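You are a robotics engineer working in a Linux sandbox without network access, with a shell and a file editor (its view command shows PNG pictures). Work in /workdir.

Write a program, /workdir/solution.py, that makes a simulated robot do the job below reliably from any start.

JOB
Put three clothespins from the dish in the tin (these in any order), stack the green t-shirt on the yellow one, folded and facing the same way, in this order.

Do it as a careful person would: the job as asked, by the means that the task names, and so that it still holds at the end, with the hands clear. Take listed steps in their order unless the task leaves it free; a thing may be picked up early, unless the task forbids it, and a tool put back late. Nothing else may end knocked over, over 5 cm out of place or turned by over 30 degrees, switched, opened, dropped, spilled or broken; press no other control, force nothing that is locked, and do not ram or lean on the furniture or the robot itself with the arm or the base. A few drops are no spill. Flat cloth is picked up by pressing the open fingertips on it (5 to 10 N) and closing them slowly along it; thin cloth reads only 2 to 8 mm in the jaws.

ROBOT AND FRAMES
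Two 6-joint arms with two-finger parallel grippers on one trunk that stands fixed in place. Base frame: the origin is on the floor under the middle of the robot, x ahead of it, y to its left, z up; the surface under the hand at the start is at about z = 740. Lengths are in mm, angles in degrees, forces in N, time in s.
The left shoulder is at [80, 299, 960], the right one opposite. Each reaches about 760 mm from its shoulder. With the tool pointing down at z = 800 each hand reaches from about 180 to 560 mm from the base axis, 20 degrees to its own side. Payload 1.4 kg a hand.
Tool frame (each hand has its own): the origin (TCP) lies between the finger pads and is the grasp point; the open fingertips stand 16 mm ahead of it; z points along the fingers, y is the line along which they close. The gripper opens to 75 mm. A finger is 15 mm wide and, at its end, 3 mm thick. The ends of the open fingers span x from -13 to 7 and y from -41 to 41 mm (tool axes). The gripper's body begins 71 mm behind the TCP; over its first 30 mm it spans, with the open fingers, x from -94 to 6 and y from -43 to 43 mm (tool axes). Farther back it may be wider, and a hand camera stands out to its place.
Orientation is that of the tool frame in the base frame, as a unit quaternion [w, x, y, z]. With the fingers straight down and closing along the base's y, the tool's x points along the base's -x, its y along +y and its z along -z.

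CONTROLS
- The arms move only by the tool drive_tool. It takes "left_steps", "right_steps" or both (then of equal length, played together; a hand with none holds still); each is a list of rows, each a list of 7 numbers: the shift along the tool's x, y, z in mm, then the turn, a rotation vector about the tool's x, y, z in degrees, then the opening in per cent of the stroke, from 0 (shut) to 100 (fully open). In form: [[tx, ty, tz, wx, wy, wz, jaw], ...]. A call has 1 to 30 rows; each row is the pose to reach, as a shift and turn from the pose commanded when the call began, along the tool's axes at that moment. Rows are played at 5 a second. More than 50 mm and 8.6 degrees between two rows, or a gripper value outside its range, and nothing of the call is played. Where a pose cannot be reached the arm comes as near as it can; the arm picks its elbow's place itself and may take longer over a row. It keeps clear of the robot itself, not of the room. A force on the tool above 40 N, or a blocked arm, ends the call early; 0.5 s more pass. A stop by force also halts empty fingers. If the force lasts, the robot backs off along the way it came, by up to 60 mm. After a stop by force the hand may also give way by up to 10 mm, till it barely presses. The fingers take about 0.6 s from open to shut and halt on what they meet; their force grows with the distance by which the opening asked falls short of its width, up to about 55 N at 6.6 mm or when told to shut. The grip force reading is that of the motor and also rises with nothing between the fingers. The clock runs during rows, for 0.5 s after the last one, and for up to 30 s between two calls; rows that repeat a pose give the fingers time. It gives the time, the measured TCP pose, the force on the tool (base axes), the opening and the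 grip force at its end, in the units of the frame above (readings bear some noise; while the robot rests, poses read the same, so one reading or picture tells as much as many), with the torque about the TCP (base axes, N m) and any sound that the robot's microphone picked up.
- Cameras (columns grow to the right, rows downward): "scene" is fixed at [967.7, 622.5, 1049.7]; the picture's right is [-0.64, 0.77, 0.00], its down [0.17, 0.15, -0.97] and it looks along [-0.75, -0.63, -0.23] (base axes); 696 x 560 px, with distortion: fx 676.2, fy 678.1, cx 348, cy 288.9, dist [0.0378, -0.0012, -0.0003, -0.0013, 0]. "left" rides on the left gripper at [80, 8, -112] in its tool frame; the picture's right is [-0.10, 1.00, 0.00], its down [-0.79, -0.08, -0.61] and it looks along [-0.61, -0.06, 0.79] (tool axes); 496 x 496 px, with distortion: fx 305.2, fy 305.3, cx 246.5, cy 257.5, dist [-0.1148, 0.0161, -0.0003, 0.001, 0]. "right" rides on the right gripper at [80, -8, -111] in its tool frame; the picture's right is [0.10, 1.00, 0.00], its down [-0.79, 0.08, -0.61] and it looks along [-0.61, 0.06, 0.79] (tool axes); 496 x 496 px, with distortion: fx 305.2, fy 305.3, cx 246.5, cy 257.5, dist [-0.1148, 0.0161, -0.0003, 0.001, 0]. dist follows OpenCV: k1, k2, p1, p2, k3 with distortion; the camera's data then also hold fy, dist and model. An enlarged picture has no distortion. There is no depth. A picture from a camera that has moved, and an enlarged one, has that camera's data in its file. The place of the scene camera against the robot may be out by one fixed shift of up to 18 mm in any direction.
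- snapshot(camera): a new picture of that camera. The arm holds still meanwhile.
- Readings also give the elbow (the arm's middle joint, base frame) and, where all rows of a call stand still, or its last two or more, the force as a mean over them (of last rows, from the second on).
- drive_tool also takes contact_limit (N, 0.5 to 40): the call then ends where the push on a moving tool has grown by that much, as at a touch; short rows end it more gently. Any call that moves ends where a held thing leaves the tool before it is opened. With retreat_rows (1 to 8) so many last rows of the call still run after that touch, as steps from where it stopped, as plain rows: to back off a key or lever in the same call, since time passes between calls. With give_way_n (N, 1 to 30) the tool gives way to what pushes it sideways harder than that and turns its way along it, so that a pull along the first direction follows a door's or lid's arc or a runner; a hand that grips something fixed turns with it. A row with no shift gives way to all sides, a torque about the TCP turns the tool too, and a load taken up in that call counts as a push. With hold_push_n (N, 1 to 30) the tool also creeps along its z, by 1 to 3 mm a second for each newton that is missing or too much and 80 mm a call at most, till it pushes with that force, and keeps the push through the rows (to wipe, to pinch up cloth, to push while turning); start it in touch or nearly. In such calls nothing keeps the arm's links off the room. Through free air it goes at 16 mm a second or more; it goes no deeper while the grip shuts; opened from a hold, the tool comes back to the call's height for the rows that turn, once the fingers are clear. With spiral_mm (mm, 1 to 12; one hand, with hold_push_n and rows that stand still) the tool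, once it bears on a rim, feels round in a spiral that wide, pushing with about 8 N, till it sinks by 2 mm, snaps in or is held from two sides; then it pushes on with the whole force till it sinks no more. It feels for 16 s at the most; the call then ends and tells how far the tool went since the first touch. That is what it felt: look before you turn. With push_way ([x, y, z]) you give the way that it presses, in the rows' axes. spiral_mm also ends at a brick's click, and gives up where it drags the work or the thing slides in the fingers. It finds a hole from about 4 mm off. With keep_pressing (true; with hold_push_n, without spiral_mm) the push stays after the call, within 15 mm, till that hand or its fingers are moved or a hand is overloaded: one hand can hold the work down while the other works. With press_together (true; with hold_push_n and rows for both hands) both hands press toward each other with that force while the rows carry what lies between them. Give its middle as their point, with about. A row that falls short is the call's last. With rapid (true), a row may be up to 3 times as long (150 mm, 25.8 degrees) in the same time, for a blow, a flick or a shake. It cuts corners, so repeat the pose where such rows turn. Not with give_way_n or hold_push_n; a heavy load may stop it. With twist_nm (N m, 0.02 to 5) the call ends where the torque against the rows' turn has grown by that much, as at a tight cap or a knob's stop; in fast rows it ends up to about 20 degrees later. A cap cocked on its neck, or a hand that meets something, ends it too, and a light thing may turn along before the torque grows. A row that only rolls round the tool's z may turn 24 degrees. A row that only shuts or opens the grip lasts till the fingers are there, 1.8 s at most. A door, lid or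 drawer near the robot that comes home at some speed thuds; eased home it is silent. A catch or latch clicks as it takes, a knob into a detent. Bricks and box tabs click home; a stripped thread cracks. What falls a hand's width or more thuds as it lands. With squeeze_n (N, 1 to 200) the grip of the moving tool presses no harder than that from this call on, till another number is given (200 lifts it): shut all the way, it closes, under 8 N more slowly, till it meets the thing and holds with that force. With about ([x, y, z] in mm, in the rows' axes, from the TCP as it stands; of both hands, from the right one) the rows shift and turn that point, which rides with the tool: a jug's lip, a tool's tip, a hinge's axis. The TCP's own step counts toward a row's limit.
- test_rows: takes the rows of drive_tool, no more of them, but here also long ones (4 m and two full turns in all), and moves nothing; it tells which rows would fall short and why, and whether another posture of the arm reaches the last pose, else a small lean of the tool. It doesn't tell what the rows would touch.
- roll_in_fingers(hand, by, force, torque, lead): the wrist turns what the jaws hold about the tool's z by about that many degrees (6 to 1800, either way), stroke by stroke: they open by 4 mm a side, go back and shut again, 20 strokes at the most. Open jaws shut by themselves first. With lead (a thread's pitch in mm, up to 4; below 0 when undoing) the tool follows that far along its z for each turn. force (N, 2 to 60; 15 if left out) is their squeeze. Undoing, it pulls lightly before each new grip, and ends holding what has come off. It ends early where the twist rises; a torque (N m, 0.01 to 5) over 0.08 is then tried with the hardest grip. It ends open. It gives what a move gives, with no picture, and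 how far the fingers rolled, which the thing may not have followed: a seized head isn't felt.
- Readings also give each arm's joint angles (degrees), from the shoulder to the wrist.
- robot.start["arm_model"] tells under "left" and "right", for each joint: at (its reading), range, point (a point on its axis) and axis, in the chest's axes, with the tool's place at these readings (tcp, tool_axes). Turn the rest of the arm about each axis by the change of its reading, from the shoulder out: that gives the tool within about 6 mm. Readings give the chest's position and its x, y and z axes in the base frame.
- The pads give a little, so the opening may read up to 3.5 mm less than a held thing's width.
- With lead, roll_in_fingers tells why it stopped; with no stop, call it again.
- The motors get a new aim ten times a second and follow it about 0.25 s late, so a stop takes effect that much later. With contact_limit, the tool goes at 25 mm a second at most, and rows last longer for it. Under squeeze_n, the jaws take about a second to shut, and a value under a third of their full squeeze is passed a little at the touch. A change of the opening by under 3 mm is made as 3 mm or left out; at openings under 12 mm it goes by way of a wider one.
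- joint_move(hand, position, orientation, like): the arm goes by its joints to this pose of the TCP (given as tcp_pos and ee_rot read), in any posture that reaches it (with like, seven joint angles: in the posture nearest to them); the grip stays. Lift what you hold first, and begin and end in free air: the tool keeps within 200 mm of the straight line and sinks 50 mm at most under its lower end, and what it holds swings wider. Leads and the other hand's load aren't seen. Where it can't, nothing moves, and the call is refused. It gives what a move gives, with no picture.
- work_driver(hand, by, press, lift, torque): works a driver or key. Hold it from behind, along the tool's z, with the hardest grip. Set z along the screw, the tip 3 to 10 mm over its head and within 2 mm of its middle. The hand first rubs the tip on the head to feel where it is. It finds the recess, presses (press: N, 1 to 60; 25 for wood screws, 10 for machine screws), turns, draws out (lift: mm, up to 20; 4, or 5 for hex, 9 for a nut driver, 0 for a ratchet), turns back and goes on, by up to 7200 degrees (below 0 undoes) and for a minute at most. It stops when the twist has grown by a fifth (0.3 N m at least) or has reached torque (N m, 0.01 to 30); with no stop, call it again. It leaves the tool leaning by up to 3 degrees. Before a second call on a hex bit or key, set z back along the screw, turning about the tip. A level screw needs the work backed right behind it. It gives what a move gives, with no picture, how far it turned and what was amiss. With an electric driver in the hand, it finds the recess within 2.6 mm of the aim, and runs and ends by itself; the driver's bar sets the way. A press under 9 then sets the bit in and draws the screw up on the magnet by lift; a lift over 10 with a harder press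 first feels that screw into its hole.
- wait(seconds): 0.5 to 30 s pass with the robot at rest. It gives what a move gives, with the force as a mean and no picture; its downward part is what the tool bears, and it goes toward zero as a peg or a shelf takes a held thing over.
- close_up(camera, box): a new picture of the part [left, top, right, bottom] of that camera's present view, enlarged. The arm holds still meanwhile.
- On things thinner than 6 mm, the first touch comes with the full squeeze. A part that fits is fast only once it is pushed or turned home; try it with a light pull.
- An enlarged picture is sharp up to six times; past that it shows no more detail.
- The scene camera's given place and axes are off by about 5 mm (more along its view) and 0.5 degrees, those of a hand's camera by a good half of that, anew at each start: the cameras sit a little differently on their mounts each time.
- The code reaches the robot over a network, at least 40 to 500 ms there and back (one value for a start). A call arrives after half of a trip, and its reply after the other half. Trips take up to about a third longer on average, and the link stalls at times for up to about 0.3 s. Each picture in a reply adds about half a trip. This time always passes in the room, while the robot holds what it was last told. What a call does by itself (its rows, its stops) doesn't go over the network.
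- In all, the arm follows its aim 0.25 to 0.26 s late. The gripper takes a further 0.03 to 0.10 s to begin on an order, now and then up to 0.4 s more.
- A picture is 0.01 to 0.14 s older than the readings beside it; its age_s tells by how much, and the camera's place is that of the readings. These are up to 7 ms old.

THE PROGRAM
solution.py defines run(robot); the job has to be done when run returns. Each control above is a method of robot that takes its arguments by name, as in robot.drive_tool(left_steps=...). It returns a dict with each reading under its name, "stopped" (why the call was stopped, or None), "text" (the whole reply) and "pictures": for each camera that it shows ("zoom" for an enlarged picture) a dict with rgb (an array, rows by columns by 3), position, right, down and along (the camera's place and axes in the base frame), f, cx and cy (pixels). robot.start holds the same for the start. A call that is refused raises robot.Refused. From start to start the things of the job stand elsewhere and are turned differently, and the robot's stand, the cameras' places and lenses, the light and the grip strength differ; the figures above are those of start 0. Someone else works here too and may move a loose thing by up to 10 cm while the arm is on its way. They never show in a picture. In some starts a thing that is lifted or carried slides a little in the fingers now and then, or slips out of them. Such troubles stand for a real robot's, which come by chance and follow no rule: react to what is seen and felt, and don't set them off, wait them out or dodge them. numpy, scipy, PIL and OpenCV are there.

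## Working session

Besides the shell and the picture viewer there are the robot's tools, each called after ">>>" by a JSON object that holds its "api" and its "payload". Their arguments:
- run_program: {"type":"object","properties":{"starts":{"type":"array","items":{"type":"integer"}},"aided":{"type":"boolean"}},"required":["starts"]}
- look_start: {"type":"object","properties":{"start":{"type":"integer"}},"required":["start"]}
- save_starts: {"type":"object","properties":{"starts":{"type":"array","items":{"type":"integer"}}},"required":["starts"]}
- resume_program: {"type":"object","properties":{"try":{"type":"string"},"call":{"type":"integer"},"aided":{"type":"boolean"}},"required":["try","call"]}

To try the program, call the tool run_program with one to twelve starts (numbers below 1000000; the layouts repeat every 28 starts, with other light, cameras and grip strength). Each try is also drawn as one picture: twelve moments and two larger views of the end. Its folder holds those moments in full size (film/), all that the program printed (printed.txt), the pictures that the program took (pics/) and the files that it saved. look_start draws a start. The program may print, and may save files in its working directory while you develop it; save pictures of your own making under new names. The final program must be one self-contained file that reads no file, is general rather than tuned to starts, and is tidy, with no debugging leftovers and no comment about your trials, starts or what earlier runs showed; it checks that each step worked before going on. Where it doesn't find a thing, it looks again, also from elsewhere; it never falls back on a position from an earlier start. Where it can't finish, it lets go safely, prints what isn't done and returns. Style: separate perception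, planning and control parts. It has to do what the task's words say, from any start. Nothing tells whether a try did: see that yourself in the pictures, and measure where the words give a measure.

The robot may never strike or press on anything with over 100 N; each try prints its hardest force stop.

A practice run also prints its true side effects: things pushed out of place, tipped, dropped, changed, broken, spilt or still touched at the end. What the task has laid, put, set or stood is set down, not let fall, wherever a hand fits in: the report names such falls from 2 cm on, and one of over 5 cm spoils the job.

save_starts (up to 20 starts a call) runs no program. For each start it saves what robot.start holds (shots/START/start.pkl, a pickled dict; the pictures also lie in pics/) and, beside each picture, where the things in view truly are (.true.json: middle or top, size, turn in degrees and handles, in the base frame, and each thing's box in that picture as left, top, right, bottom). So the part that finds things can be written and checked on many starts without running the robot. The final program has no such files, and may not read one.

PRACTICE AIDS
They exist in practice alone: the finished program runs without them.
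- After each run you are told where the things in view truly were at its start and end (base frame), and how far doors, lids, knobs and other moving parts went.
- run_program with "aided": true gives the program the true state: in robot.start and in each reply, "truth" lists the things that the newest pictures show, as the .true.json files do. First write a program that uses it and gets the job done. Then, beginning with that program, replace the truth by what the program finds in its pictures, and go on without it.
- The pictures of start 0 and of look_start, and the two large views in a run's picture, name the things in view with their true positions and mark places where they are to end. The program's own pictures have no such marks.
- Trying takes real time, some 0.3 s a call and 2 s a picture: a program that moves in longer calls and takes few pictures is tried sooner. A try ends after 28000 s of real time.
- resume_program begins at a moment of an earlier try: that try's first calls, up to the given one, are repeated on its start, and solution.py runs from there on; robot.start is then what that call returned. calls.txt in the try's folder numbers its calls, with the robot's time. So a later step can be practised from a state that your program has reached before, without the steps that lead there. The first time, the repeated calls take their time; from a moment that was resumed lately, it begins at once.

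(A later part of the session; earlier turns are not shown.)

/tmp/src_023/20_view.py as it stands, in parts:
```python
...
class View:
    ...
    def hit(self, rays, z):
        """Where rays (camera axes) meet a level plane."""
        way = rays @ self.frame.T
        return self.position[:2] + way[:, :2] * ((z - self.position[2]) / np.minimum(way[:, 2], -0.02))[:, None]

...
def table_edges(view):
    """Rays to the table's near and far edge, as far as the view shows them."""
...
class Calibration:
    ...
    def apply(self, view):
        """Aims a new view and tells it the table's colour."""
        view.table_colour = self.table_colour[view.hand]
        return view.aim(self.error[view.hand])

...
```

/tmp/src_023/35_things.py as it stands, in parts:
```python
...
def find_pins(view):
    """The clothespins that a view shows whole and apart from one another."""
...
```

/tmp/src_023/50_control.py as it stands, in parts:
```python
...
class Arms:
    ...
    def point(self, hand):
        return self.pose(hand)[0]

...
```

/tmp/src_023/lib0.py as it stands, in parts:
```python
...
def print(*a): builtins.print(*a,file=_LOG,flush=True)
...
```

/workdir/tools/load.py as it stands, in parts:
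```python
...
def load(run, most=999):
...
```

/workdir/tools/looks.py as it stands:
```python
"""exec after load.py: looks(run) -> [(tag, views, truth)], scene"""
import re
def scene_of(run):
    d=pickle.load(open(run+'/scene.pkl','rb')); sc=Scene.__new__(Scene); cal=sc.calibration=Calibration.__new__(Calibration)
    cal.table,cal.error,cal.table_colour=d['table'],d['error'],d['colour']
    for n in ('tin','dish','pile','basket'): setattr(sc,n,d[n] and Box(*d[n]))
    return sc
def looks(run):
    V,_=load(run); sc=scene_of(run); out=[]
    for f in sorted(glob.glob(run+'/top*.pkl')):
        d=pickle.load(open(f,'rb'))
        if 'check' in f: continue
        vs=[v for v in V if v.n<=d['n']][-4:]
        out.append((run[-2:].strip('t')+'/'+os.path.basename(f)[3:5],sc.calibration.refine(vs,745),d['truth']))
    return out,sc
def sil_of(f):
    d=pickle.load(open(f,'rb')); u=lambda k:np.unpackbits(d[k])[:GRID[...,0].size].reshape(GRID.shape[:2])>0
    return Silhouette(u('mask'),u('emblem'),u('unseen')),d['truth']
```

View /workdir/v/a.jpg

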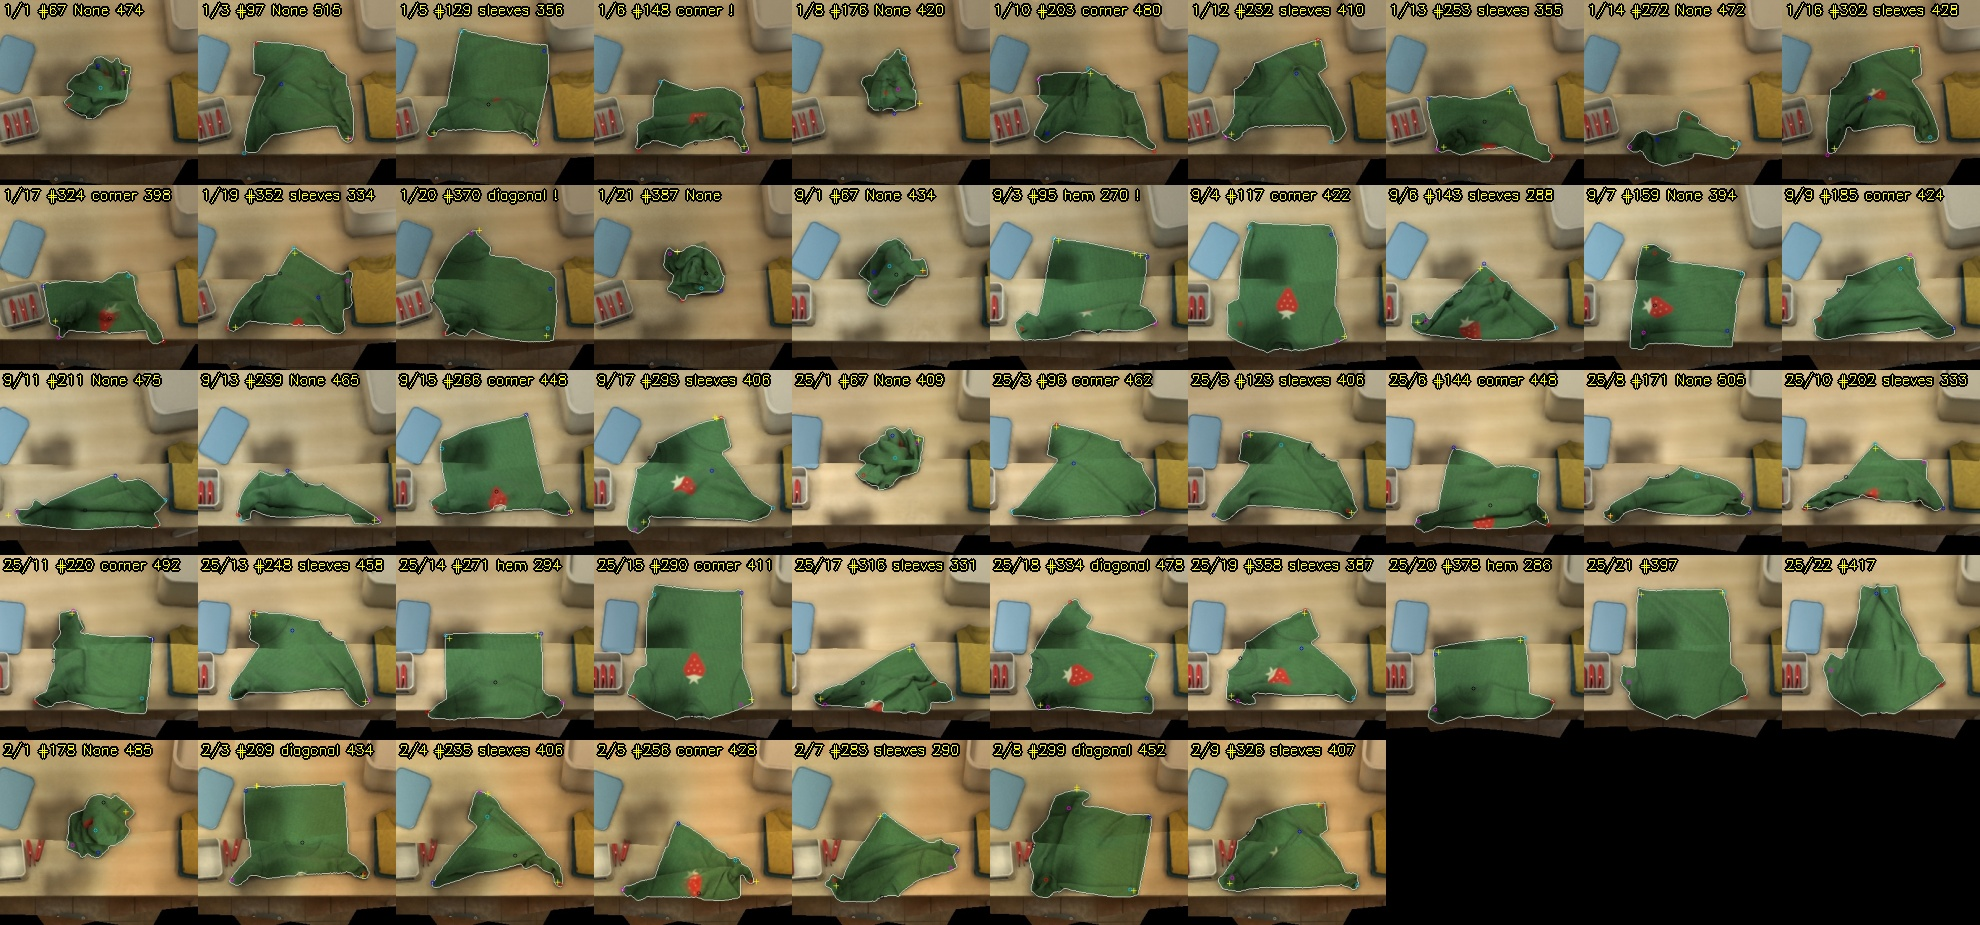

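View /workdir/v/b.jpg

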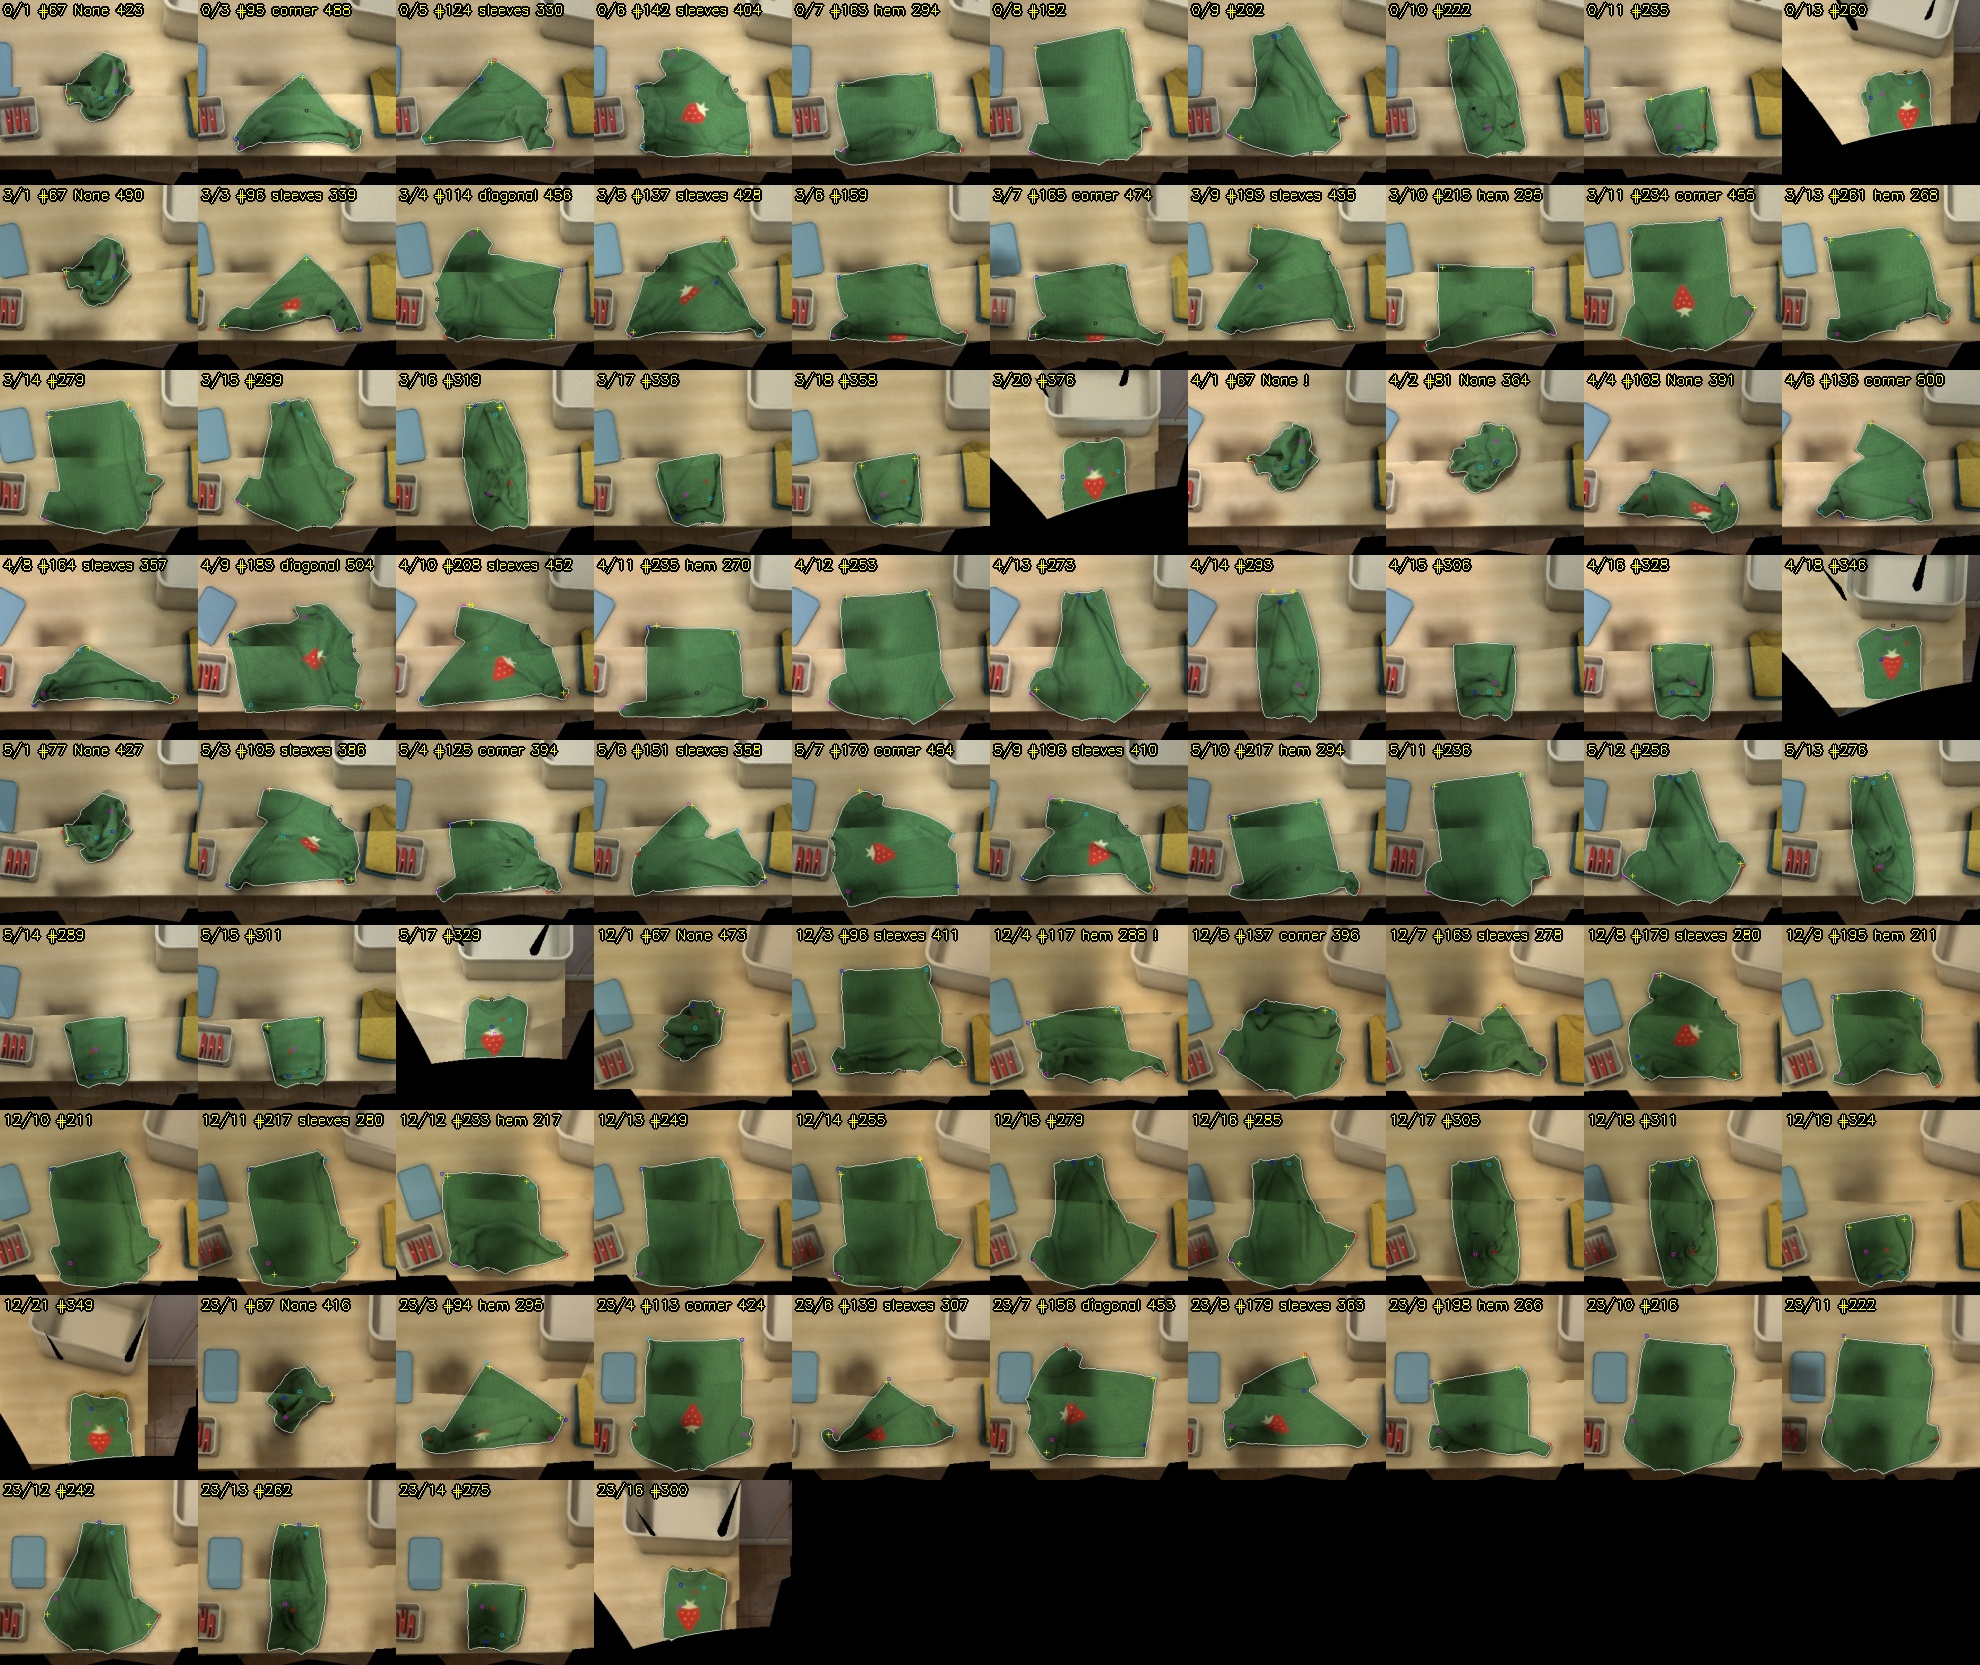

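```bash
cd /workdir && sed -n 1,200p runs/023_start2/log.txt | grep -v '^FIT\|^CAL' | cut -c1-260 | sed -n 18,75p; echo; grep -B4 -A3 'passed its limit' runs/023_start{9,12}/log.txt | cut -c1-240; grep -h BED runs/023_start{9,12}/log.txt
```

```text
#29 t=73.2 real=126 run/do r8 L [372. 305. 821.] w15.2 F3 
#31 t=77.0 real=135 do/find_tin r6 L [386. 348. 951.] w15.2 F3 
#33 t=80.5 real=139 do/find_tin r9 L [384. 208. 949.] w15.2 F5 
#35 t=87.6 real=154 run/do r18 L [317. 291. 802.] w15.2 F5 stopped in row 18 (left hand): the force on the tool passed its limit at 42 N (the readings are from after the stop); the commanded pose is now the measured one
PRINT Trying again: a move was stopped: stopped in row 18 (left hand): the force on the tool passed its limit at 42 N (the readings are from after the stop); the commanded pose is now the measured one.
#36 t=92.2 real=160 do/back_off r18 L [406. 173. 762.] w15.2 F1 
#37 t=94.3 real=161 do/back_off r5 L [405. 172. 902.] w30.2 F6 R [ 300. -430. 1001.] w75.0 F2 
#38 t=95.5 real=163 view_over/make_room r1 R [ 299. -418.  999.] w75.0 F3 
#39 t=97.7 real=164 view_over/view_from r5 L [533. 259. 964.] w75.0 F5 
PINS [(array([537.4, 270.8]), 70), (array([640.4, 233.9]), 68)] [([423.0, 179.0, 748.0], -19.0), ([519.0, 270.0, 752.0], -110.0), ([617.0, 234.0, 752.0], -110.0)]
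#41 t=101.3 real=167 do/aim_at r10 L [538. 270. 858.] w75.0 F3 
PINS [(array([629.5, 243.5]), 69), (array([525.4, 282.2]), 70)] [([423.0, 179.0, 748.0], -19.0), ([519.0, 270.0, 752.0], -110.0), ([617.0, 234.0, 752.0], -110.0)]
#43 t=103.4 real=170 run/do r2 L [525. 281. 794.] w40.2 F3 
#44 t=105.2 real=171 run/do r4 L [525. 282. 764.] w40.4 F7 
#45 t=107.7 real=174 run/do r8 L [525. 280. 766.] w14.8 F4 
#46 t=113.1 real=180 run/do r22 L [524. 282. 799.] w14.8 F4 
#47 t=115.7 real=182 run/do r8 L [319. 292. 820.] w14.8 F3 
#49 t=119.4 real=189 run/do r4 L [322. 295. 807.] w14.8 F6 stopped in row 4 (left hand): the force on the tool passed its limit at 42 N (the readings are from after the stop); the commanded pose is now the measured one
PRINT Trying again: a move was stopped: stopped in row 4 (left hand): the force on the tool passed its limit at 42 N (the readings are from after the stop); the commanded pose is now the measured one.
#50 t=124.0 real=193 do/back_off r18 L [408. 171. 770.] w14.8 F26 
#51 t=125.9 real=195 do/back_off r5 L [409. 170. 901.] w29.8 F3 R [ 298. -416. 1001.] w75.0 F2 
#52 t=127.9 real=196 view_over/view_from r5 L [537. 254. 965.] w75.0 F11 
PINS [(array([663.7, 228.3]), 68)] [([421.0, 171.0, 748.0], -14.0), ([405.0, 200.0, 748.0], -171.0), ([621.0, 232.0, 752.0], -110.0)]
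#54 t=132.6 real=200 do/aim_at r15 L [659. 227. 862.] w75.0 F5 
PINS [] [([421.0, 171.0, 748.0], -14.0), ([405.0, 200.0, 748.0], -171.0), ([621.0, 232.0, 752.0], -110.0)]
PRINT Trying again: a clothespin is not where it was.
#56 t=134.8 real=203 do/back_off r3 L [659. 227. 902.] w75.0 F9 R [ 298. -417. 1002.] w75.0 F3 
#57 t=139.0 real=206 view_over/view_from r16 L [539. 255. 965.] w75.0 F5 
PINS [(array([633.6, 234.2]), 69)] [([421.0, 171.0, 748.0], -14.0), ([405.0, 200.0, 748.0], -171.0), ([621.0, 232.0, 752.0], -110.0)]
#59 t=143.7 real=210 do/aim_at r15 L [629. 233. 860.] w75.0 F7 
PINS [(array([621.9, 216.8]), 69)] [([421.0, 171.0, 748.0], -14.0), ([405.0, 200.0, 748.0], -171.0), ([621.0, 232.0, 752.0], -110.0)]
#61 t=146.0 real=213 run/do r2 L [621. 215. 795.] w40.0 F9 
#62 t=147.8 real=215 run/do r4 L [620. 217. 773.] w40.0 F14 
#63 t=150.4 real=217 run/do r8 L [620. 218. 776.] w16.6 F5 
#64 t=152.5 real=219 run/do r5 L [621. 215. 811.] w16.6 F9 
#65 t=155.7 real=224 run/do r11 L [318. 291. 823.] w16.6 F3 
#67 t=160.2 real=231 do/find_tin r9 L [358. 361. 951.] w16.6 F3 
#69 t=163.6 real=235 do/find_tin r9 L [358. 222. 949.] w16.6 F1 
#71 t=169.4 real=243 run/do r11 L [335. 311. 784.] w16.4 F7 
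#72 t=170.9 real=245 run/do r3 L [336. 310. 769.] w16.4 F26 
#73 t=173.1 real=247 run/do r6 L [334. 312. 862.] w27.6 F3 
#74 t=174.3 real=248 view_over/make_room r1 R [ 297. -426. 1000.] w75.0 F5 
#75 t=176.4 real=249 view_over/view_from r6 L [527. 259. 967.] w74.8 F9 
PINS [] [([421.0, 171.0, 748.0], -14.0), ([405.0, 200.0, 748.0], -171.0), ([376.0, 310.0, 752.0], 5.0)]
#77 t=179.3 real=252 view_over/view_from r6 L [288. 282. 968.] w74.8 F4 
PINS [(array([374.9, 314. ]), 3)] [([421.0, 171.0, 748.0], -14.0), ([405.0, 200.0, 748.0], -171.0), ([376.0, 310.0, 752.0], 5.0)]
#79 t=182.2 real=255 view_over/view_from r6 L [430.  84. 961.] w74.8 F10 
PINS [] [([421.0, 171.0, 748.0], -14.0), ([405.0, 200.0, 748.0], -171.0), ([376.0, 310.0, 752.0], 5.0)]
#81 t=185.5 real=258 view_over/view_from r8 L [410. 421. 969.] w74.8 F5 
PINS [(array([419.5, 185.4]), -12), (array([375.8, 319.2]), 5)] [([421.0, 171.0, 748.0], -14.0), ([405.0, 200.0, 748.0], -171.0), ([376.0, 310.0, 752.0], 5.0)]
#83 t=188.5 real=261 do/aim_at r7 L [418. 183. 859.] w74.8 F3 
PINS [] [([421.0, 171.0, 748.0], -14.0), ([405.0, 200.0, 748.0], -171.0), ([376.0, 310.0, 752.0], 5.0)]
PRINT Trying again: a clothespin is not where it was.
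#85 t=190.8 real=264 do/back_off r3 L [420. 183. 900.] w74.8 F3 R [ 299. -426. 1001.] w75.0 F2 
#86 t=192.6 real=266 view_over/view_from r4 L [539. 253. 965.] w74.8 F11 
PINS [] [([421.0, 171.0, 748.0], -14.0), ([405.0, 200.0, 748.0], -171.0), ([376.0, 310.0, 752.0], 5.0)]
#88 t=195.4 real=269 view_over/view_from r6 L [283. 282. 967.] w74.8 F4 
PINS [(array([373.9, 313.7]), 3)] [([421.0, 171.0, 748.0], -14.0), ([405.0, 200.0, 748.0], -171.0), ([376.0, 310.0, 752.0], 5.0)]

runs/023_start9/log.txt-#107 t=205.7 real=572 spread/stretch r1 L [ 344.  208. 1191.] w3.0 F3 R [ 344.  -28. 1192.] w3.4 F4 
runs/023_start9/log.txt-#108 t=206.8 real=579 spread/stretch r1 L [ 344.  219. 1192.] w3.0 F6 R [ 343.  -37. 1190.] w3.6 F6 
runs/023_start9/log.txt-#109 t=207.9 real=588 spread/stretch r1 L [ 344.  228. 1193.] w3.0 F3 R [ 345.  -45. 1192.] w3.6 F6 
runs/023_start9/log.txt-TAUT 270 {'own_corners': [[348.0, -50.0, 1161.0], [356.0, 226.0, 1177.0], [367.0, 247.0, 840.0], [349.0, -80.0, 833.0]], 'neck': [343.0, 97.0, 769.0], 'lies_open': 0.14, 'top_z': 1195.0}
runs/023_start9/log.txt:#110 t=212.9 real=640 spread/lay_away r19 L [628. 209. 768.] w3.0 F6 R [620. -47. 771.] w3.4 F7 stopped in row 19 (right hand): the force on the tool passed its limit at 40 N (the readings are from after the stop); t
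runs/023_start9/log.txt:PRINT Trying again: a move was stopped: stopped in row 19 (right hand): the force on the tool passed its limit at 40 N (the readings are from after the stop); the commanded pose is now the measured one.
runs/023_start9/log.txt-#111 t=215.6 real=664 put_down/let_go r9 L [574. 219. 936.] w49.6 F6 R [565. -70. 938.] w50.0 F6 
runs/023_start9/log.txt-#112 t=218.1 real=666 do/look_at_shirt r8 L [ 290.  189. 1064.] w74.6 F2 R [ 294.  -70. 1059.] w75.0 F5 
runs/023_start9/log.txt-#115 t=221.2 real=672 do/look_at_shirt r5 L [ 479.  190. 1053.] w74.6 F5 R [ 483.  -74. 1050.] w75.0 F7 
--
runs/023_start9/log.txt-#213 t=437.0 real=1829 hang_up/pinch r12 R [303. 241. 828.] w39.8 F1 
runs/023_start9/log.txt-HOVER right [309.9 268.5] [-2. 40.]
runs/023_start9/log.txt-PINCH right [308.3 309.2] 46 0.0
runs/023_start9/log.txt-#215 t=439.6 real=1832 pinch/press_and_close r5 R [306. 299. 767.] w39.6 F33 
runs/023_start9/log.txt:#216 t=440.7 real=1835 press_and_close/shut r6 R [306. 303. 772.] w27.8 F8 stopped in row 2 (right hand): the force on the tool passed its limit at 40 N (the readings are from after the stop); the commanded pose is n
runs/023_start9/log.txt-#217 t=442.4 real=1843 press_and_close/shut r4 R [307. 304. 772.] w1.6 F11 
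runs/023_start9/log.txt-#218 t=446.5 real=1864 spread/hang_up r16 R [ 446.  -16. 1276.] w1.6 F1 
runs/023_start9/log.txt-#219 t=450.2 real=1877 take_lowest/find_lowest r14 L [ 301.  105. 1025.] w75.0 F2 
--
runs/023_start12/log.txt-#126 t=201.9 real=733 spread/stretch r1 L [ 302.  214. 1189.] w2.3 F1 R [ 304.  -45. 1191.] w3.5 F6 
runs/023_start12/log.txt-#127 t=202.8 real=740 spread/stretch r1 L [ 302.  224. 1190.] w2.3 F3 R [ 305.  -53. 1192.] w3.5 F5 
runs/023_start12/log.txt-#128 t=203.7 real=745 spread/stretch r1 L [ 302.  232. 1190.] w2.3 F5 R [ 305.  -60. 1194.] w3.5 F7 
runs/023_start12/log.txt-TAUT 288 {'own_corners': [[298.0, 228.0, 1191.0], [309.0, -49.0, 1181.0], [317.0, -73.0, 842.0], [294.0, 228.0, 882.0]], 'neck': [306.0, 84.0, 792.0], 'lies_open': 0.12, 'top_z': 1215.0}
runs/023_start12/log.txt:#129 t=208.1 real=778 spread/lay_away r19 L [527. 247. 795.] w2.3 F3 R [566.  -7. 799.] w3.5 F6 stopped in row 19 (right hand): the force on the tool passed its limit at 40 N (the readings are from after the stop); 
runs/023_start12/log.txt:PRINT Trying again: a move was stopped: stopped in row 19 (right hand): the force on the tool passed its limit at 40 N (the readings are from after the stop); the commanded pose is now the measured one.
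runs/023_start12/log.txt-#130 t=211.3 real=806 recover/put_down r12 L [472. 163. 816.] w2.3 F3 R [469. -44. 819.] w3.5 F7 
runs/023_start12/log.txt-#131 t=213.5 real=820 put_down/let_go r8 L [452. 164. 989.] w49.9 F7 R [453. -48. 987.] w49.9 F6 
runs/023_start12/log.txt-#132 t=215.1 real=823 do/look_at_shirt r5 L [ 294.  188. 1058.] w74.9 F2 R [ 292.  -71. 1062.] w74.9 F3 
BED Flat(collar=array([234.6,  95. ]), yaw=-2)
BED Flat(collar=array([195.,  69.]), yaw=8)
```

```bash
cd /workdir && cat tools/pol2.py tools/load.py; ls runs | sed 's/_start.*//' | uniq -c | tr '\n' ' '
```

```text
exec(open('tools/load.py').read()); exec(open('tools/looks.py').read())
N=['HL','HR','SR','SL']
def lab(p,t):
    d=np.linalg.norm(np.array(t['own_corners'])[:,:2]-p,axis=1); return f"{N[d.argmin()]}{d.min():3.0f}"
for run in sys.argv[1:]:
  sc=scene_of(run)
  class W: scene=sc; arms=None
  job=ShirtJob(W); print(run,job.hem_spot,np.array(sc.lane()))
  for f in sorted(glob.glob(run+'/top*_do.pkl')):
    s,t=sil_of(f)
    if not t or not t['own_corners'] or s.area<45000: continue
    t0=time.time(); r=job.ready_to_fold(s); h=None if r else plan_hold(s,sc,None)
    print(' ',f.split('top')[1][:2],'READY' if r else h and (h[0],{k:(lab(plan_pinch(k,w,sc).spot,t),plan_pinch(k,w,sc).cost) for k,w in h[1].items()}),f'{time.time()-t0:.1f}s')
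"""exec this: gives src/* and load(run) -> views (in order), truth"""
import sys,glob,pickle,json,os,time
sys.path.insert(0,'/workdir/tools'); from mont import mont
for _f in sorted(glob.glob('/workdir/src/[0-9]*.py')): exec(compile(open(_f).read(),_f,'exec'))
np.set_printoptions(precision=1,suppress=True,linewidth=190)
def load(run, most=999):
    calls=pickle.load(open(run+'/log.pkl','rb')); s=run.split('start')[1]
    files=[f for f in sorted(glob.glob(run+'/pics/*.png'),key=lambda f:int(os.path.basename(f).split('_')[0])) if not os.path.basename(f).startswith('000')]
    last=None; views=[]; truth={}; k=0
    try: last=pickle.load(open(run+'/start.pkl','rb'))
    except Exception:
        if os.path.exists(f'/workdir/shots/{s}/start.pkl'): last=pickle.load(open(f'/workdir/shots/{s}/start.pkl','rb'))
    for n,(name,kw,rep,pics) in enumerate(calls):
        if 'left_tcp_pos' in rep: last=rep
        for t in rep.get('truth',[]):
            if t['name']=='clothespin':
                P=truth.setdefault('pins',[])
                if len(P)<3 and all(np.linalg.norm(np.array(p['centre'])-t['centre'])>10 for p in P): P.append(t)
            truth.setdefault(t['name'],t)
        for cam,p in pics.items():
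            f=files[k]; k+=1
            if cam in HANDS and len(views)<most:
                assert cam in f,(f,cam)
                w,x,y,z=last[cam+'_ee_rot']
                v=View(cam,dict(p,rgb=cv2.imread(f)[...,::-1].copy()),np.array(last[cam+'_tcp_pos'],float),Rotation.from_quat([x,y,z,w]).as_matrix(),last[cam+'_joint angles'],last[cam+'_grip_width'])
                v.n=n+1; v.truth=rep.get('truth'); views.append(v)
    return views,truth
def ortho(views, z=745):
    acc, wt = 0, 0
    for v in views:
        w = from_above(v, cv2.distanceTransform(v.clear.astype(np.uint8), cv2.DIST_L2, 3).clip(0, 25) / 25, z)
        w = w * np.exp(-np.linalg.norm(GRID - v.position[:2], axis=-1) / 25.)
        acc = acc + from_above(v, v.rgb, z) * w[..., None]; wt = wt + w
    return np.ascontiguousarray((acc / np.maximum(wt, 1e-30)[..., None])[..., ::-1].astype(np.uint8))
      1 003       4 004       4 005      12 006       1 007       1 008       1 009       1 010       1 011       1 012       1 013       1 014       1 015       1 016       1 017       1 018      12 019      12 020       1 021      12 022      12 023 
```

```bash
cd /workdir && sed -n 1,45p runs/023_start2/log.txt | cut -c1-420 | grep -v '^#[0-9]* t=.*survey'; for r in runs/023_*; do echo $r $(grep -h '^CAL' $r/log.txt | cut -d'{' -f2 | cut -c1-200); done
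```

```text
VARIANT 90 100 /workdir/runs/023_start2
FIT (127.0, 107.0) [374. 278.] -85.75 3.94
FIT (168.0, 108.0) [562. 258.] -20.75 3.44
FIT (203.0, 178.0) [ 436. -362.] 0.0 1.67
FIT (324.0, 254.0) [ 728. -408.] 85.75 0.7
CAL {'left': array([-1.2,  7.3, -0.1, -1.1, -2. , -2.9]), 'right': array([-1. ,  0.7, -2.9, -2.8,  0.9, -4.3])} [ 274.3 1104.8    0.1] lane (np.float64(-263.0), np.float64(205.7098090207288)) {'clothespin': {'name': 'clothespin', 'centre': [513.0, 271.0, 752.0], 'size': [78.0, 18.0, 16.0], 'yaw': -110.0, 'tilt': 0, 'foot_top_z': [744.0, 760.0]}, 'wash tin': {'name': 'wash tin', 'top': [376.0, 273.0, 744.0], 'size': [
#18 t=41.8 real=96 view_over/make_room r8 R [ 299. -429.  999.] w75.0 F4 
#19 t=43.9 real=99 view_over/view_from r6 L [531. 258. 970.] w75.0 F11 
PINS [(array([573.4, 269.1]), 69), (array([633., 248.]), 69), (array([692.8, 227.3]), 67)] [([611.0, 236.0, 752.0], -110.0), ([562.0, 254.0, 752.0], -110.0), ([513.0, 271.0, 752.0], -110.0)]
#21 t=48.6 real=102 do/aim_at r15 L [573. 268. 857.] w75.0 F4 
PINS [(array([561.5, 245. ]), 69)] [([611.0, 236.0, 752.0], -110.0), ([562.0, 254.0, 752.0], -110.0), ([513.0, 271.0, 752.0], -110.0)]
#23 t=55.3 real=108 do/aim_at r25 L [561. 245. 858.] w75.0 F3 
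PINS [(array([572.5, 264.8]), 70)] [([611.0, 236.0, 752.0], -110.0), ([562.0, 254.0, 752.0], -110.0), ([513.0, 271.0, 752.0], -110.0)]
#25 t=62.1 real=114 run/do r23 L [572. 264. 790.] w39.0 F5 
#26 t=63.9 real=115 run/do r4 L [573. 265. 766.] w39.0 F10 
#27 t=66.4 real=118 run/do r8 L [571. 265. 768.] w15.4 F5 
#28 t=70.6 real=122 run/do r16 L [572. 264. 802.] w15.2 F11 
#29 t=73.2 real=126 run/do r8 L [372. 305. 821.] w15.2 F3 
FIT (127.0, 107.0) [312. 282.] -83.25 0.29
#31 t=77.0 real=135 do/find_tin r6 L [386. 348. 951.] w15.2 F3 
#33 t=80.5 real=139 do/find_tin r9 L [384. 208. 949.] w15.2 F5 
FIT (127.0, 107.0) [346. 290.] 0.0 0.84
#35 t=87.6 real=154 run/do r18 L [317. 291. 802.] w15.2 F5 stopped in row 18 (left hand): the force on the tool passed its limit at 42 N (the readings are from after the stop); the commanded pose is now the measured one
PRINT Trying again: a move was stopped: stopped in row 18 (left hand): the force on the tool passed its limit at 42 N (the readings are from after the stop); the commanded pose is now the measured one.
#36 t=92.2 real=160 do/back_off r18 L [406. 173. 762.] w15.2 F1 
#37 t=94.3 real=161 do/back_off r5 L [405. 172. 902.] w30.2 F6 R [ 300. -430. 1001.] w75.0 F2 
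#38 t=95.5 real=163 view_over/make_room r1 R [ 299. -418.  999.] w75.0 F3 
#39 t=97.7 real=164 view_over/view_from r5 L [533. 259. 964.] w75.0 F5 
PINS [(array([537.4, 270.8]), 70), (array([640.4, 233.9]), 68)] [([423.0, 179.0, 748.0], -19.0), ([519.0, 270.0, 752.0], -110.0), ([617.0, 234.0, 752.0], -110.0)]
#41 t=101.3 real=167 do/aim_at r10 L [538. 270. 858.] w75.0 F3 
PINS [(array([629.5, 243.5]), 69), (array([525.4, 282.2]), 70)] [([423.0, 179.0, 748.0], -19.0), ([519.0, 270.0, 752.0], -110.0), ([617.0, 234.0, 752.0], -110.0)]
#43 t=103.4 real=170 run/do r2 L [525. 281. 794.] w40.2 F3 
#44 t=105.2 real=171 run/do r4 L [525. 282. 764.] w40.4 F7 
#45 t=107.7 real=174 run/do r8 L [525. 280. 766.] w14.8 F4 
#46 t=113.1 real=180 run/do r22 L [524. 282. 799.] w14.8 F4 
#47 t=115.7 real=182 run/do r8 L [319. 292. 820.] w14.8 F3 
FIT (127.0, 107.0) [348. 292.] -1.5 0.39
#49 t=119.4 real=189 run/do r4 L [322. 295. 807.] w14.8 F6 stopped in row 4 (left hand): the force on the tool passed its limit at 42 N (the readings are from after the stop); the commanded pose is now the measured one
PRINT Trying again: a move was stopped: stopped in row 4 (left hand): the force on the tool passed its limit at 42 N (the readings are from after the stop); the commanded pose is now the measured one.
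#50 t=124.0 real=193 do/back_off r18 L [408. 171. 770.] w14.8 F26 
runs/023_start0 'left': array([-1.2, -2.3, -1.2, -1.8, 0.6, 0.7]), 'right': array([ 1.6, 0.4, 4.5, 0.9, 5.3, -2.7])} [ 275. 1099.8 -0.2] lane (np.float64(-280.5953018700927), np.float64(158.87105050051696))
runs/023_start1 'left': array([ 3. , 2.5, -1.6, -2.3, -2.1, -6.6]), 'right': array([ 0.4, -3.3, -3.1, -2.5, 1.7, -2.9])} [ 279.2 1115.1 -0.2] lane (np.float64(-246.47899810073915), np.float64(154.92819617341237))
runs/023_start10 'left': array([ 1. , -0.4, -0.1, 1.5, 3.5, -3. ]), 'right': array([-0.4, 0.2, 0.3, -3.6, 1.5, -1. ])} [ 273.5 1105.4 0.1] lane (np.float64(-196.9084423594755), np.float64(334.3523434350966))
runs/023_start12 'left': array([-0.4, -2.4, -0.9, -1.7, -0.7, -1.1]), 'right': array([-0.5, 0.1, -0.2, -2.3, 0. , -1.5])} [ 224.4 1054.5 -0.3] lane (np.float64(-173.0), np.float64(294.4270652523643))
runs/023_start15 'left': array([ 1.1, 0.4, -1.2, -4.1, -0.3, -0.3]), 'right': array([-0.2, -2.9, -1.5, -1.6, 4.4, -2.3])} [ 276.4 1107.7 0. ] lane (np.float64(-390.9006372152105), np.float64(84.87105050051694))
runs/023_start2 'left': array([-1.2, 7.3, -0.1, -1.1, -2. , -2.9]), 'right': array([-1. , 0.7, -2.9, -2.8, 0.9, -4.3])} [ 274.3 1104.8 0.1] lane (np.float64(-263.0), np.float64(205.7098090207288))
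runs/023_start23 'left': array([ 1.3, 4. , -2.6, -1.8, 0.7, 1.9]), 'right': array([ 0.3, 0.9, -2.9, -1.8, -0.8, -2.1])} [ 219.5 1053.1 0.5] lane (np.float64(-187.0), np.float64(379.6715594107036))
runs/023_start25 'left': array([ 0.7, -1.5, -3.3, 1.2, -4.8, -0.3]), 'right': array([ 0.4, -3. , 2. , -3.9, 3.9, -0.5])} [ 277.7 1107. 0.3] lane (np.float64(-257.0), np.float64(230.34801493107676))
runs/023_start3 'left': array([-1.5, -0.6, -1.9, -2.8, -0.1, 1.1]), 'right': array([ 1. , -3.4, -5.1, -1.5, -1.9, -1. ])} [ 276.1 1110. -0.3] lane (np.float64(-295.0), np.float64(200.3523434350966))
runs/023_start4 'left': array([ 0.1, 4.3, -2.1, -5.1, -1.8, -6.1]), 'right': array([ 1.4, 1.2, -3.1, 1.5, -0.4, 0.4])} [ 273.8 1106.3 0.6] lane (np.float64(-342.65734046163305), np.float64(182.2555868592952))
runs/023_start5 'left': array([-0.4, 0. , -3.6, -2.6, 0.6, -1.3]), 'right': array([ 0.7, 1.1, -1.3, -0.2, -2.5, 0.2])} [ 275.7 1107.4 0.1] lane (np.float64(-292.9023641112186), np.float64(152.2896891810841))
runs/023_start9 'left': array([-0.7, 1.1, -2.7, -1.9, -3.4, 1.9]), 'right': array([-0.5, 4. , -1.3, 0.4, -0.4, -2.8])} [ 271.9 1106.6 -0.5] lane (np.float64(-199.0), np.float64(316.5759676131745))
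```

```bash
cd /workdir && cat tools/looks.py; cat > /tmp/c1.py <<'E'
exec(open('tools/load.py').read()); exec(open('tools/looks.py').read())
run='runs/023_start2'
views,truth=load(run,60); sc=scene_of(run)
print(views[13].truth)
for v in views[:40]:
    if v.hand!='left': continue
    sc.calibration.apply(v)
    e=table_edges(v)
    out=[]
    for name,rays in e.items(): out.append((name,v.hit(rays,740)[[0,-1]].round().tolist()))
    P=[p.middle.round().tolist() for p in find_pins(v)]
    print(v.n,v.point.round(),np.round(v.joints[1:],0),P,out)
E
timeout 300 python3 /tmp/c1.py
```

```text
"""exec after load.py: looks(run) -> [(tag, views, truth)], scene"""
import re
def scene_of(run):
    d=pickle.load(open(run+'/scene.pkl','rb')); sc=Scene.__new__(Scene); cal=sc.calibration=Calibration.__new__(Calibration)
    cal.table,cal.error,cal.table_colour=d['table'],d['error'],d['colour']
    for n in ('tin','dish','pile','basket'): setattr(sc,n,d[n] and Box(*d[n]))
    return sc
def looks(run):
    V,_=load(run); sc=scene_of(run); out=[]
    for f in sorted(glob.glob(run+'/top*.pkl')):
        d=pickle.load(open(f,'rb'))
        if 'check' in f: continue
        vs=[v for v in V if v.n<=d['n']][-4:]
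        out.append((run[-2:].strip('t')+'/'+os.path.basename(f)[3:5],sc.calibration.refine(vs,745),d['truth']))
    return out,sc
def sil_of(f):
    d=pickle.load(open(f,'rb')); u=lambda k:np.unpackbits(d[k])[:GRID[...,0].size].reshape(GRID.shape[:2])>0
    return Silhouette(u('mask'),u('emblem'),u('unseen')),d['truth']
[{'name': 'clothespin', 'centre': [611.0, 236.0, 752.0], 'size': [78.0, 18.0, 16.0], 'yaw': -110.0, 'tilt': 0, 'foot_top_z': [744.0, 760.0]}, {'name': 'wash tin', 'top': [376.0, 273.0, 744.0], 'size': [124.0, 104.0], 'yaw': -86.0}, {'name': 'clothespin', 'centre': [562.0, 254.0, 752.0], 'size': [78.0, 18.0, 16.0], 'yaw': -110.0, 'tilt': 0, 'foot_top_z': [744.0, 760.0]}, {'name': 'clothespin', 'centre': [513.0, 271.0, 752.0], 'size': [78.0, 18.0, 16.0], 'yaw': -110.0, 'tilt': 0, 'foot_top_z': [744.0, 760.0]}, {'name': 'green t-shirt', 'centre': [493.0, -11.0, 772.0], 'corners': [[541.0, -128.0, 748.0], [591.0, -55.0, 742.0], [422.0, 88.0, 744.0], [392.0, 40.0, 744.0]], 'top_z': 851.0, 'own_corners': [[414.0, -16.0, 741.0], [486.0, -7.0, 741.0], [542.0, -109.0, 741.0], [438.0, 66.0, 741.0]], 'lies_open': 0.2, 'neck': [577.0, -33.0, 745.0]}, {'name': 'dish', 'centre': [562.0, 254.0, 744.0], 'size': [110.0, 170.0, 8.0], 'yaw': -110.0, 'tilt': 0, 'foot_top_z': [740.0, 748.0]}, {'name': 'tin', 'centre': [376.0, 273.0, 762.0], 'size': [130.0, 110.0, 45.0], 'yaw': -86.0, 'tilt': 0, 'foot_top_z': [740.0, 785.0]}, {'name': 'folded yellow t-shirt', 'centre': [442.0, -362.0, 771.0], 'size': [189.0, 229.0, 21.0], 'yaw': -90.0, 'tilt': 0, 'foot_top_z': [761.0, 782.0]}, {'name': 'folded blue t-shirt', 'centre': [441.0, -359.0, 750.0], 'size': [189.0, 229.0, 21.0], 'yaw': -92.0, 'tilt': 0, 'foot_top_z': [738.0, 762.0]}]
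1 [333. 282. 982.] [10.  0. 94. 76. 90.  3.] [[514.0, 275.0], [561.0, 257.0], [609.0, 239.0]] []
4 [ 297.  169. 1060.] [ 0.  0. 86. 83. 89. 25.] [] [('near', [[273.0, -121.0], [273.0, 378.0]])]
7 [356. 332. 977.] [ 14.   0.  90.  76.  90. -27.] [[513.0, 277.0], [561.0, 259.0], [609.0, 242.0]] [('near', [[273.0, 18.0], [272.0, 428.0]])]
10 [399. 200. 930.] [25.  0. 86. 69. 90. 46.] [[518.0, 271.0]] [('near', [[273.0, 198.0], [271.0, 450.0]])]
13 [382. 402. 999.] [ 14.   0.  84.  72.  91. -24.] [] [('near', [[275.0, 184.0], [274.0, 375.0]])]
16 [300. 279. 998.] [-16.   0. 114.  62.  89.   8.] [[525.0, 275.0], [576.0, 256.0], [625.0, 238.0]] [('near', [[277.0, 56.0], [277.0, 500.0]])]
20 [531. 258. 970.] [46.  0. 41. 78. 90.  5.] [[573.0, 269.0], [633.0, 248.0], [693.0, 227.0]] []
22 [573. 268. 857.] [  50.    0.   62.   61.   89. -103.] [[562.0, 245.0]] []
24 [561. 245. 858.] [54.  0. 53. 65. 89. 70.] [[572.0, 265.0]] []
30 [372. 305. 821.] [ 22.   0. 116.  36.  89.   2.] [] []
32 [386. 348. 951.] [ 20.   0.  87.  72.  90. -34.] [] [('near', [[273.0, 44.0], [273.0, 386.0]])]
34 [384. 208. 949.] [22.  0. 86. 72. 90. 41.] [] [('near', [[273.0, 176.0], [270.0, 473.0]])]
40 [533. 259. 964.] [46.  0. 43. 76. 89.  4.] [[537.0, 271.0], [640.0, 234.0]] []
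42 [538. 270. 858.] [48.  0. 66. 60. 89. 67.] [[629.0, 243.0], [525.0, 282.0]] []
48 [319. 292. 820.] [  5.   0. 139.  30.  88. -80.] [] []
53 [537. 254. 965.] [46.  0. 42. 76. 90.  5.] [[664.0, 228.0]] []
55 [659. 227. 862.] [  57.    0.   53.   45.   90. -102.] [] []
58 [539. 255. 965.] [47.  0. 41. 76. 90.  5.] [[634.0, 234.0]] []
60 [629. 233. 860.] [  55.    0.   55.   51.   90. -100.] [[622.0, 217.0]] []
66 [318. 291. 823.] [  4.   0. 138.  31.  88. -81.] [] [('near', [[234.0, 219.0], [231.0, 391.0]])]
68 [358. 361. 951.] [ 15.   0.  94.  71.  90. -37.] [] [('near', [[273.0, 19.0], [272.0, 435.0]])]
70 [358. 222. 949.] [16.  0. 94. 71. 90. 39.] [[419.0, 170.0], [407.0, 199.0]] [('near', [[273.0, 125.0], [271.0, 455.0]])]
76 [527. 259. 967.] [45.  0. 44. 77. 90.  4.] [] []
78 [288. 282. 968.] [  1.   0. 107.  73.  90.   4.] [[348.0, 314.0]] [('near', [[249.0, 48.0], [248.0, 426.0]])]
80 [430.  84. 961.] [40.  0. 54. 79. 89. 27.] [] []
82 [410. 421. 969.] [ 32.   0.  67.  81.  90. -17.] [[418.0, 185.0], [374.0, 319.0]] [('near', [[272.0, 190.0], [272.0, 364.0]])]
84 [418. 183. 859.] [30.  0. 94. 49. 88.  4.] [] []
87 [539. 253. 965.] [47.  0. 41. 76. 90.  5.] [] []
89 [283. 282. 967.] [  0.   0. 108.  73.  90.   4.] [[327.0, 314.0]] [('near', [[231.0, 58.0], [229.0, 513.0]])]
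91 [423.  88. 962.] [39.  0. 56. 79. 90. 27.] [[372.0, 309.0]] []
93 [406. 422. 965.] [ 31.   0.  68.  81.  90. -17.] [[418.0, 185.0], [375.0, 319.0]] [('near', [[273.0, 195.0], [272.0, 432.0]])]
95 [420. 186. 857.] [30.  0. 94. 49. 88.  4.] [] []
98 [552. 258. 973.] [49.  0. 36. 76. 90.  4.] [] []
100 [289. 283. 970.] [  2.   0. 106.  74.  90.   4.] [[317.0, 315.0]] [('near', [[222.0, 63.0], [219.0, 481.0]])]
```

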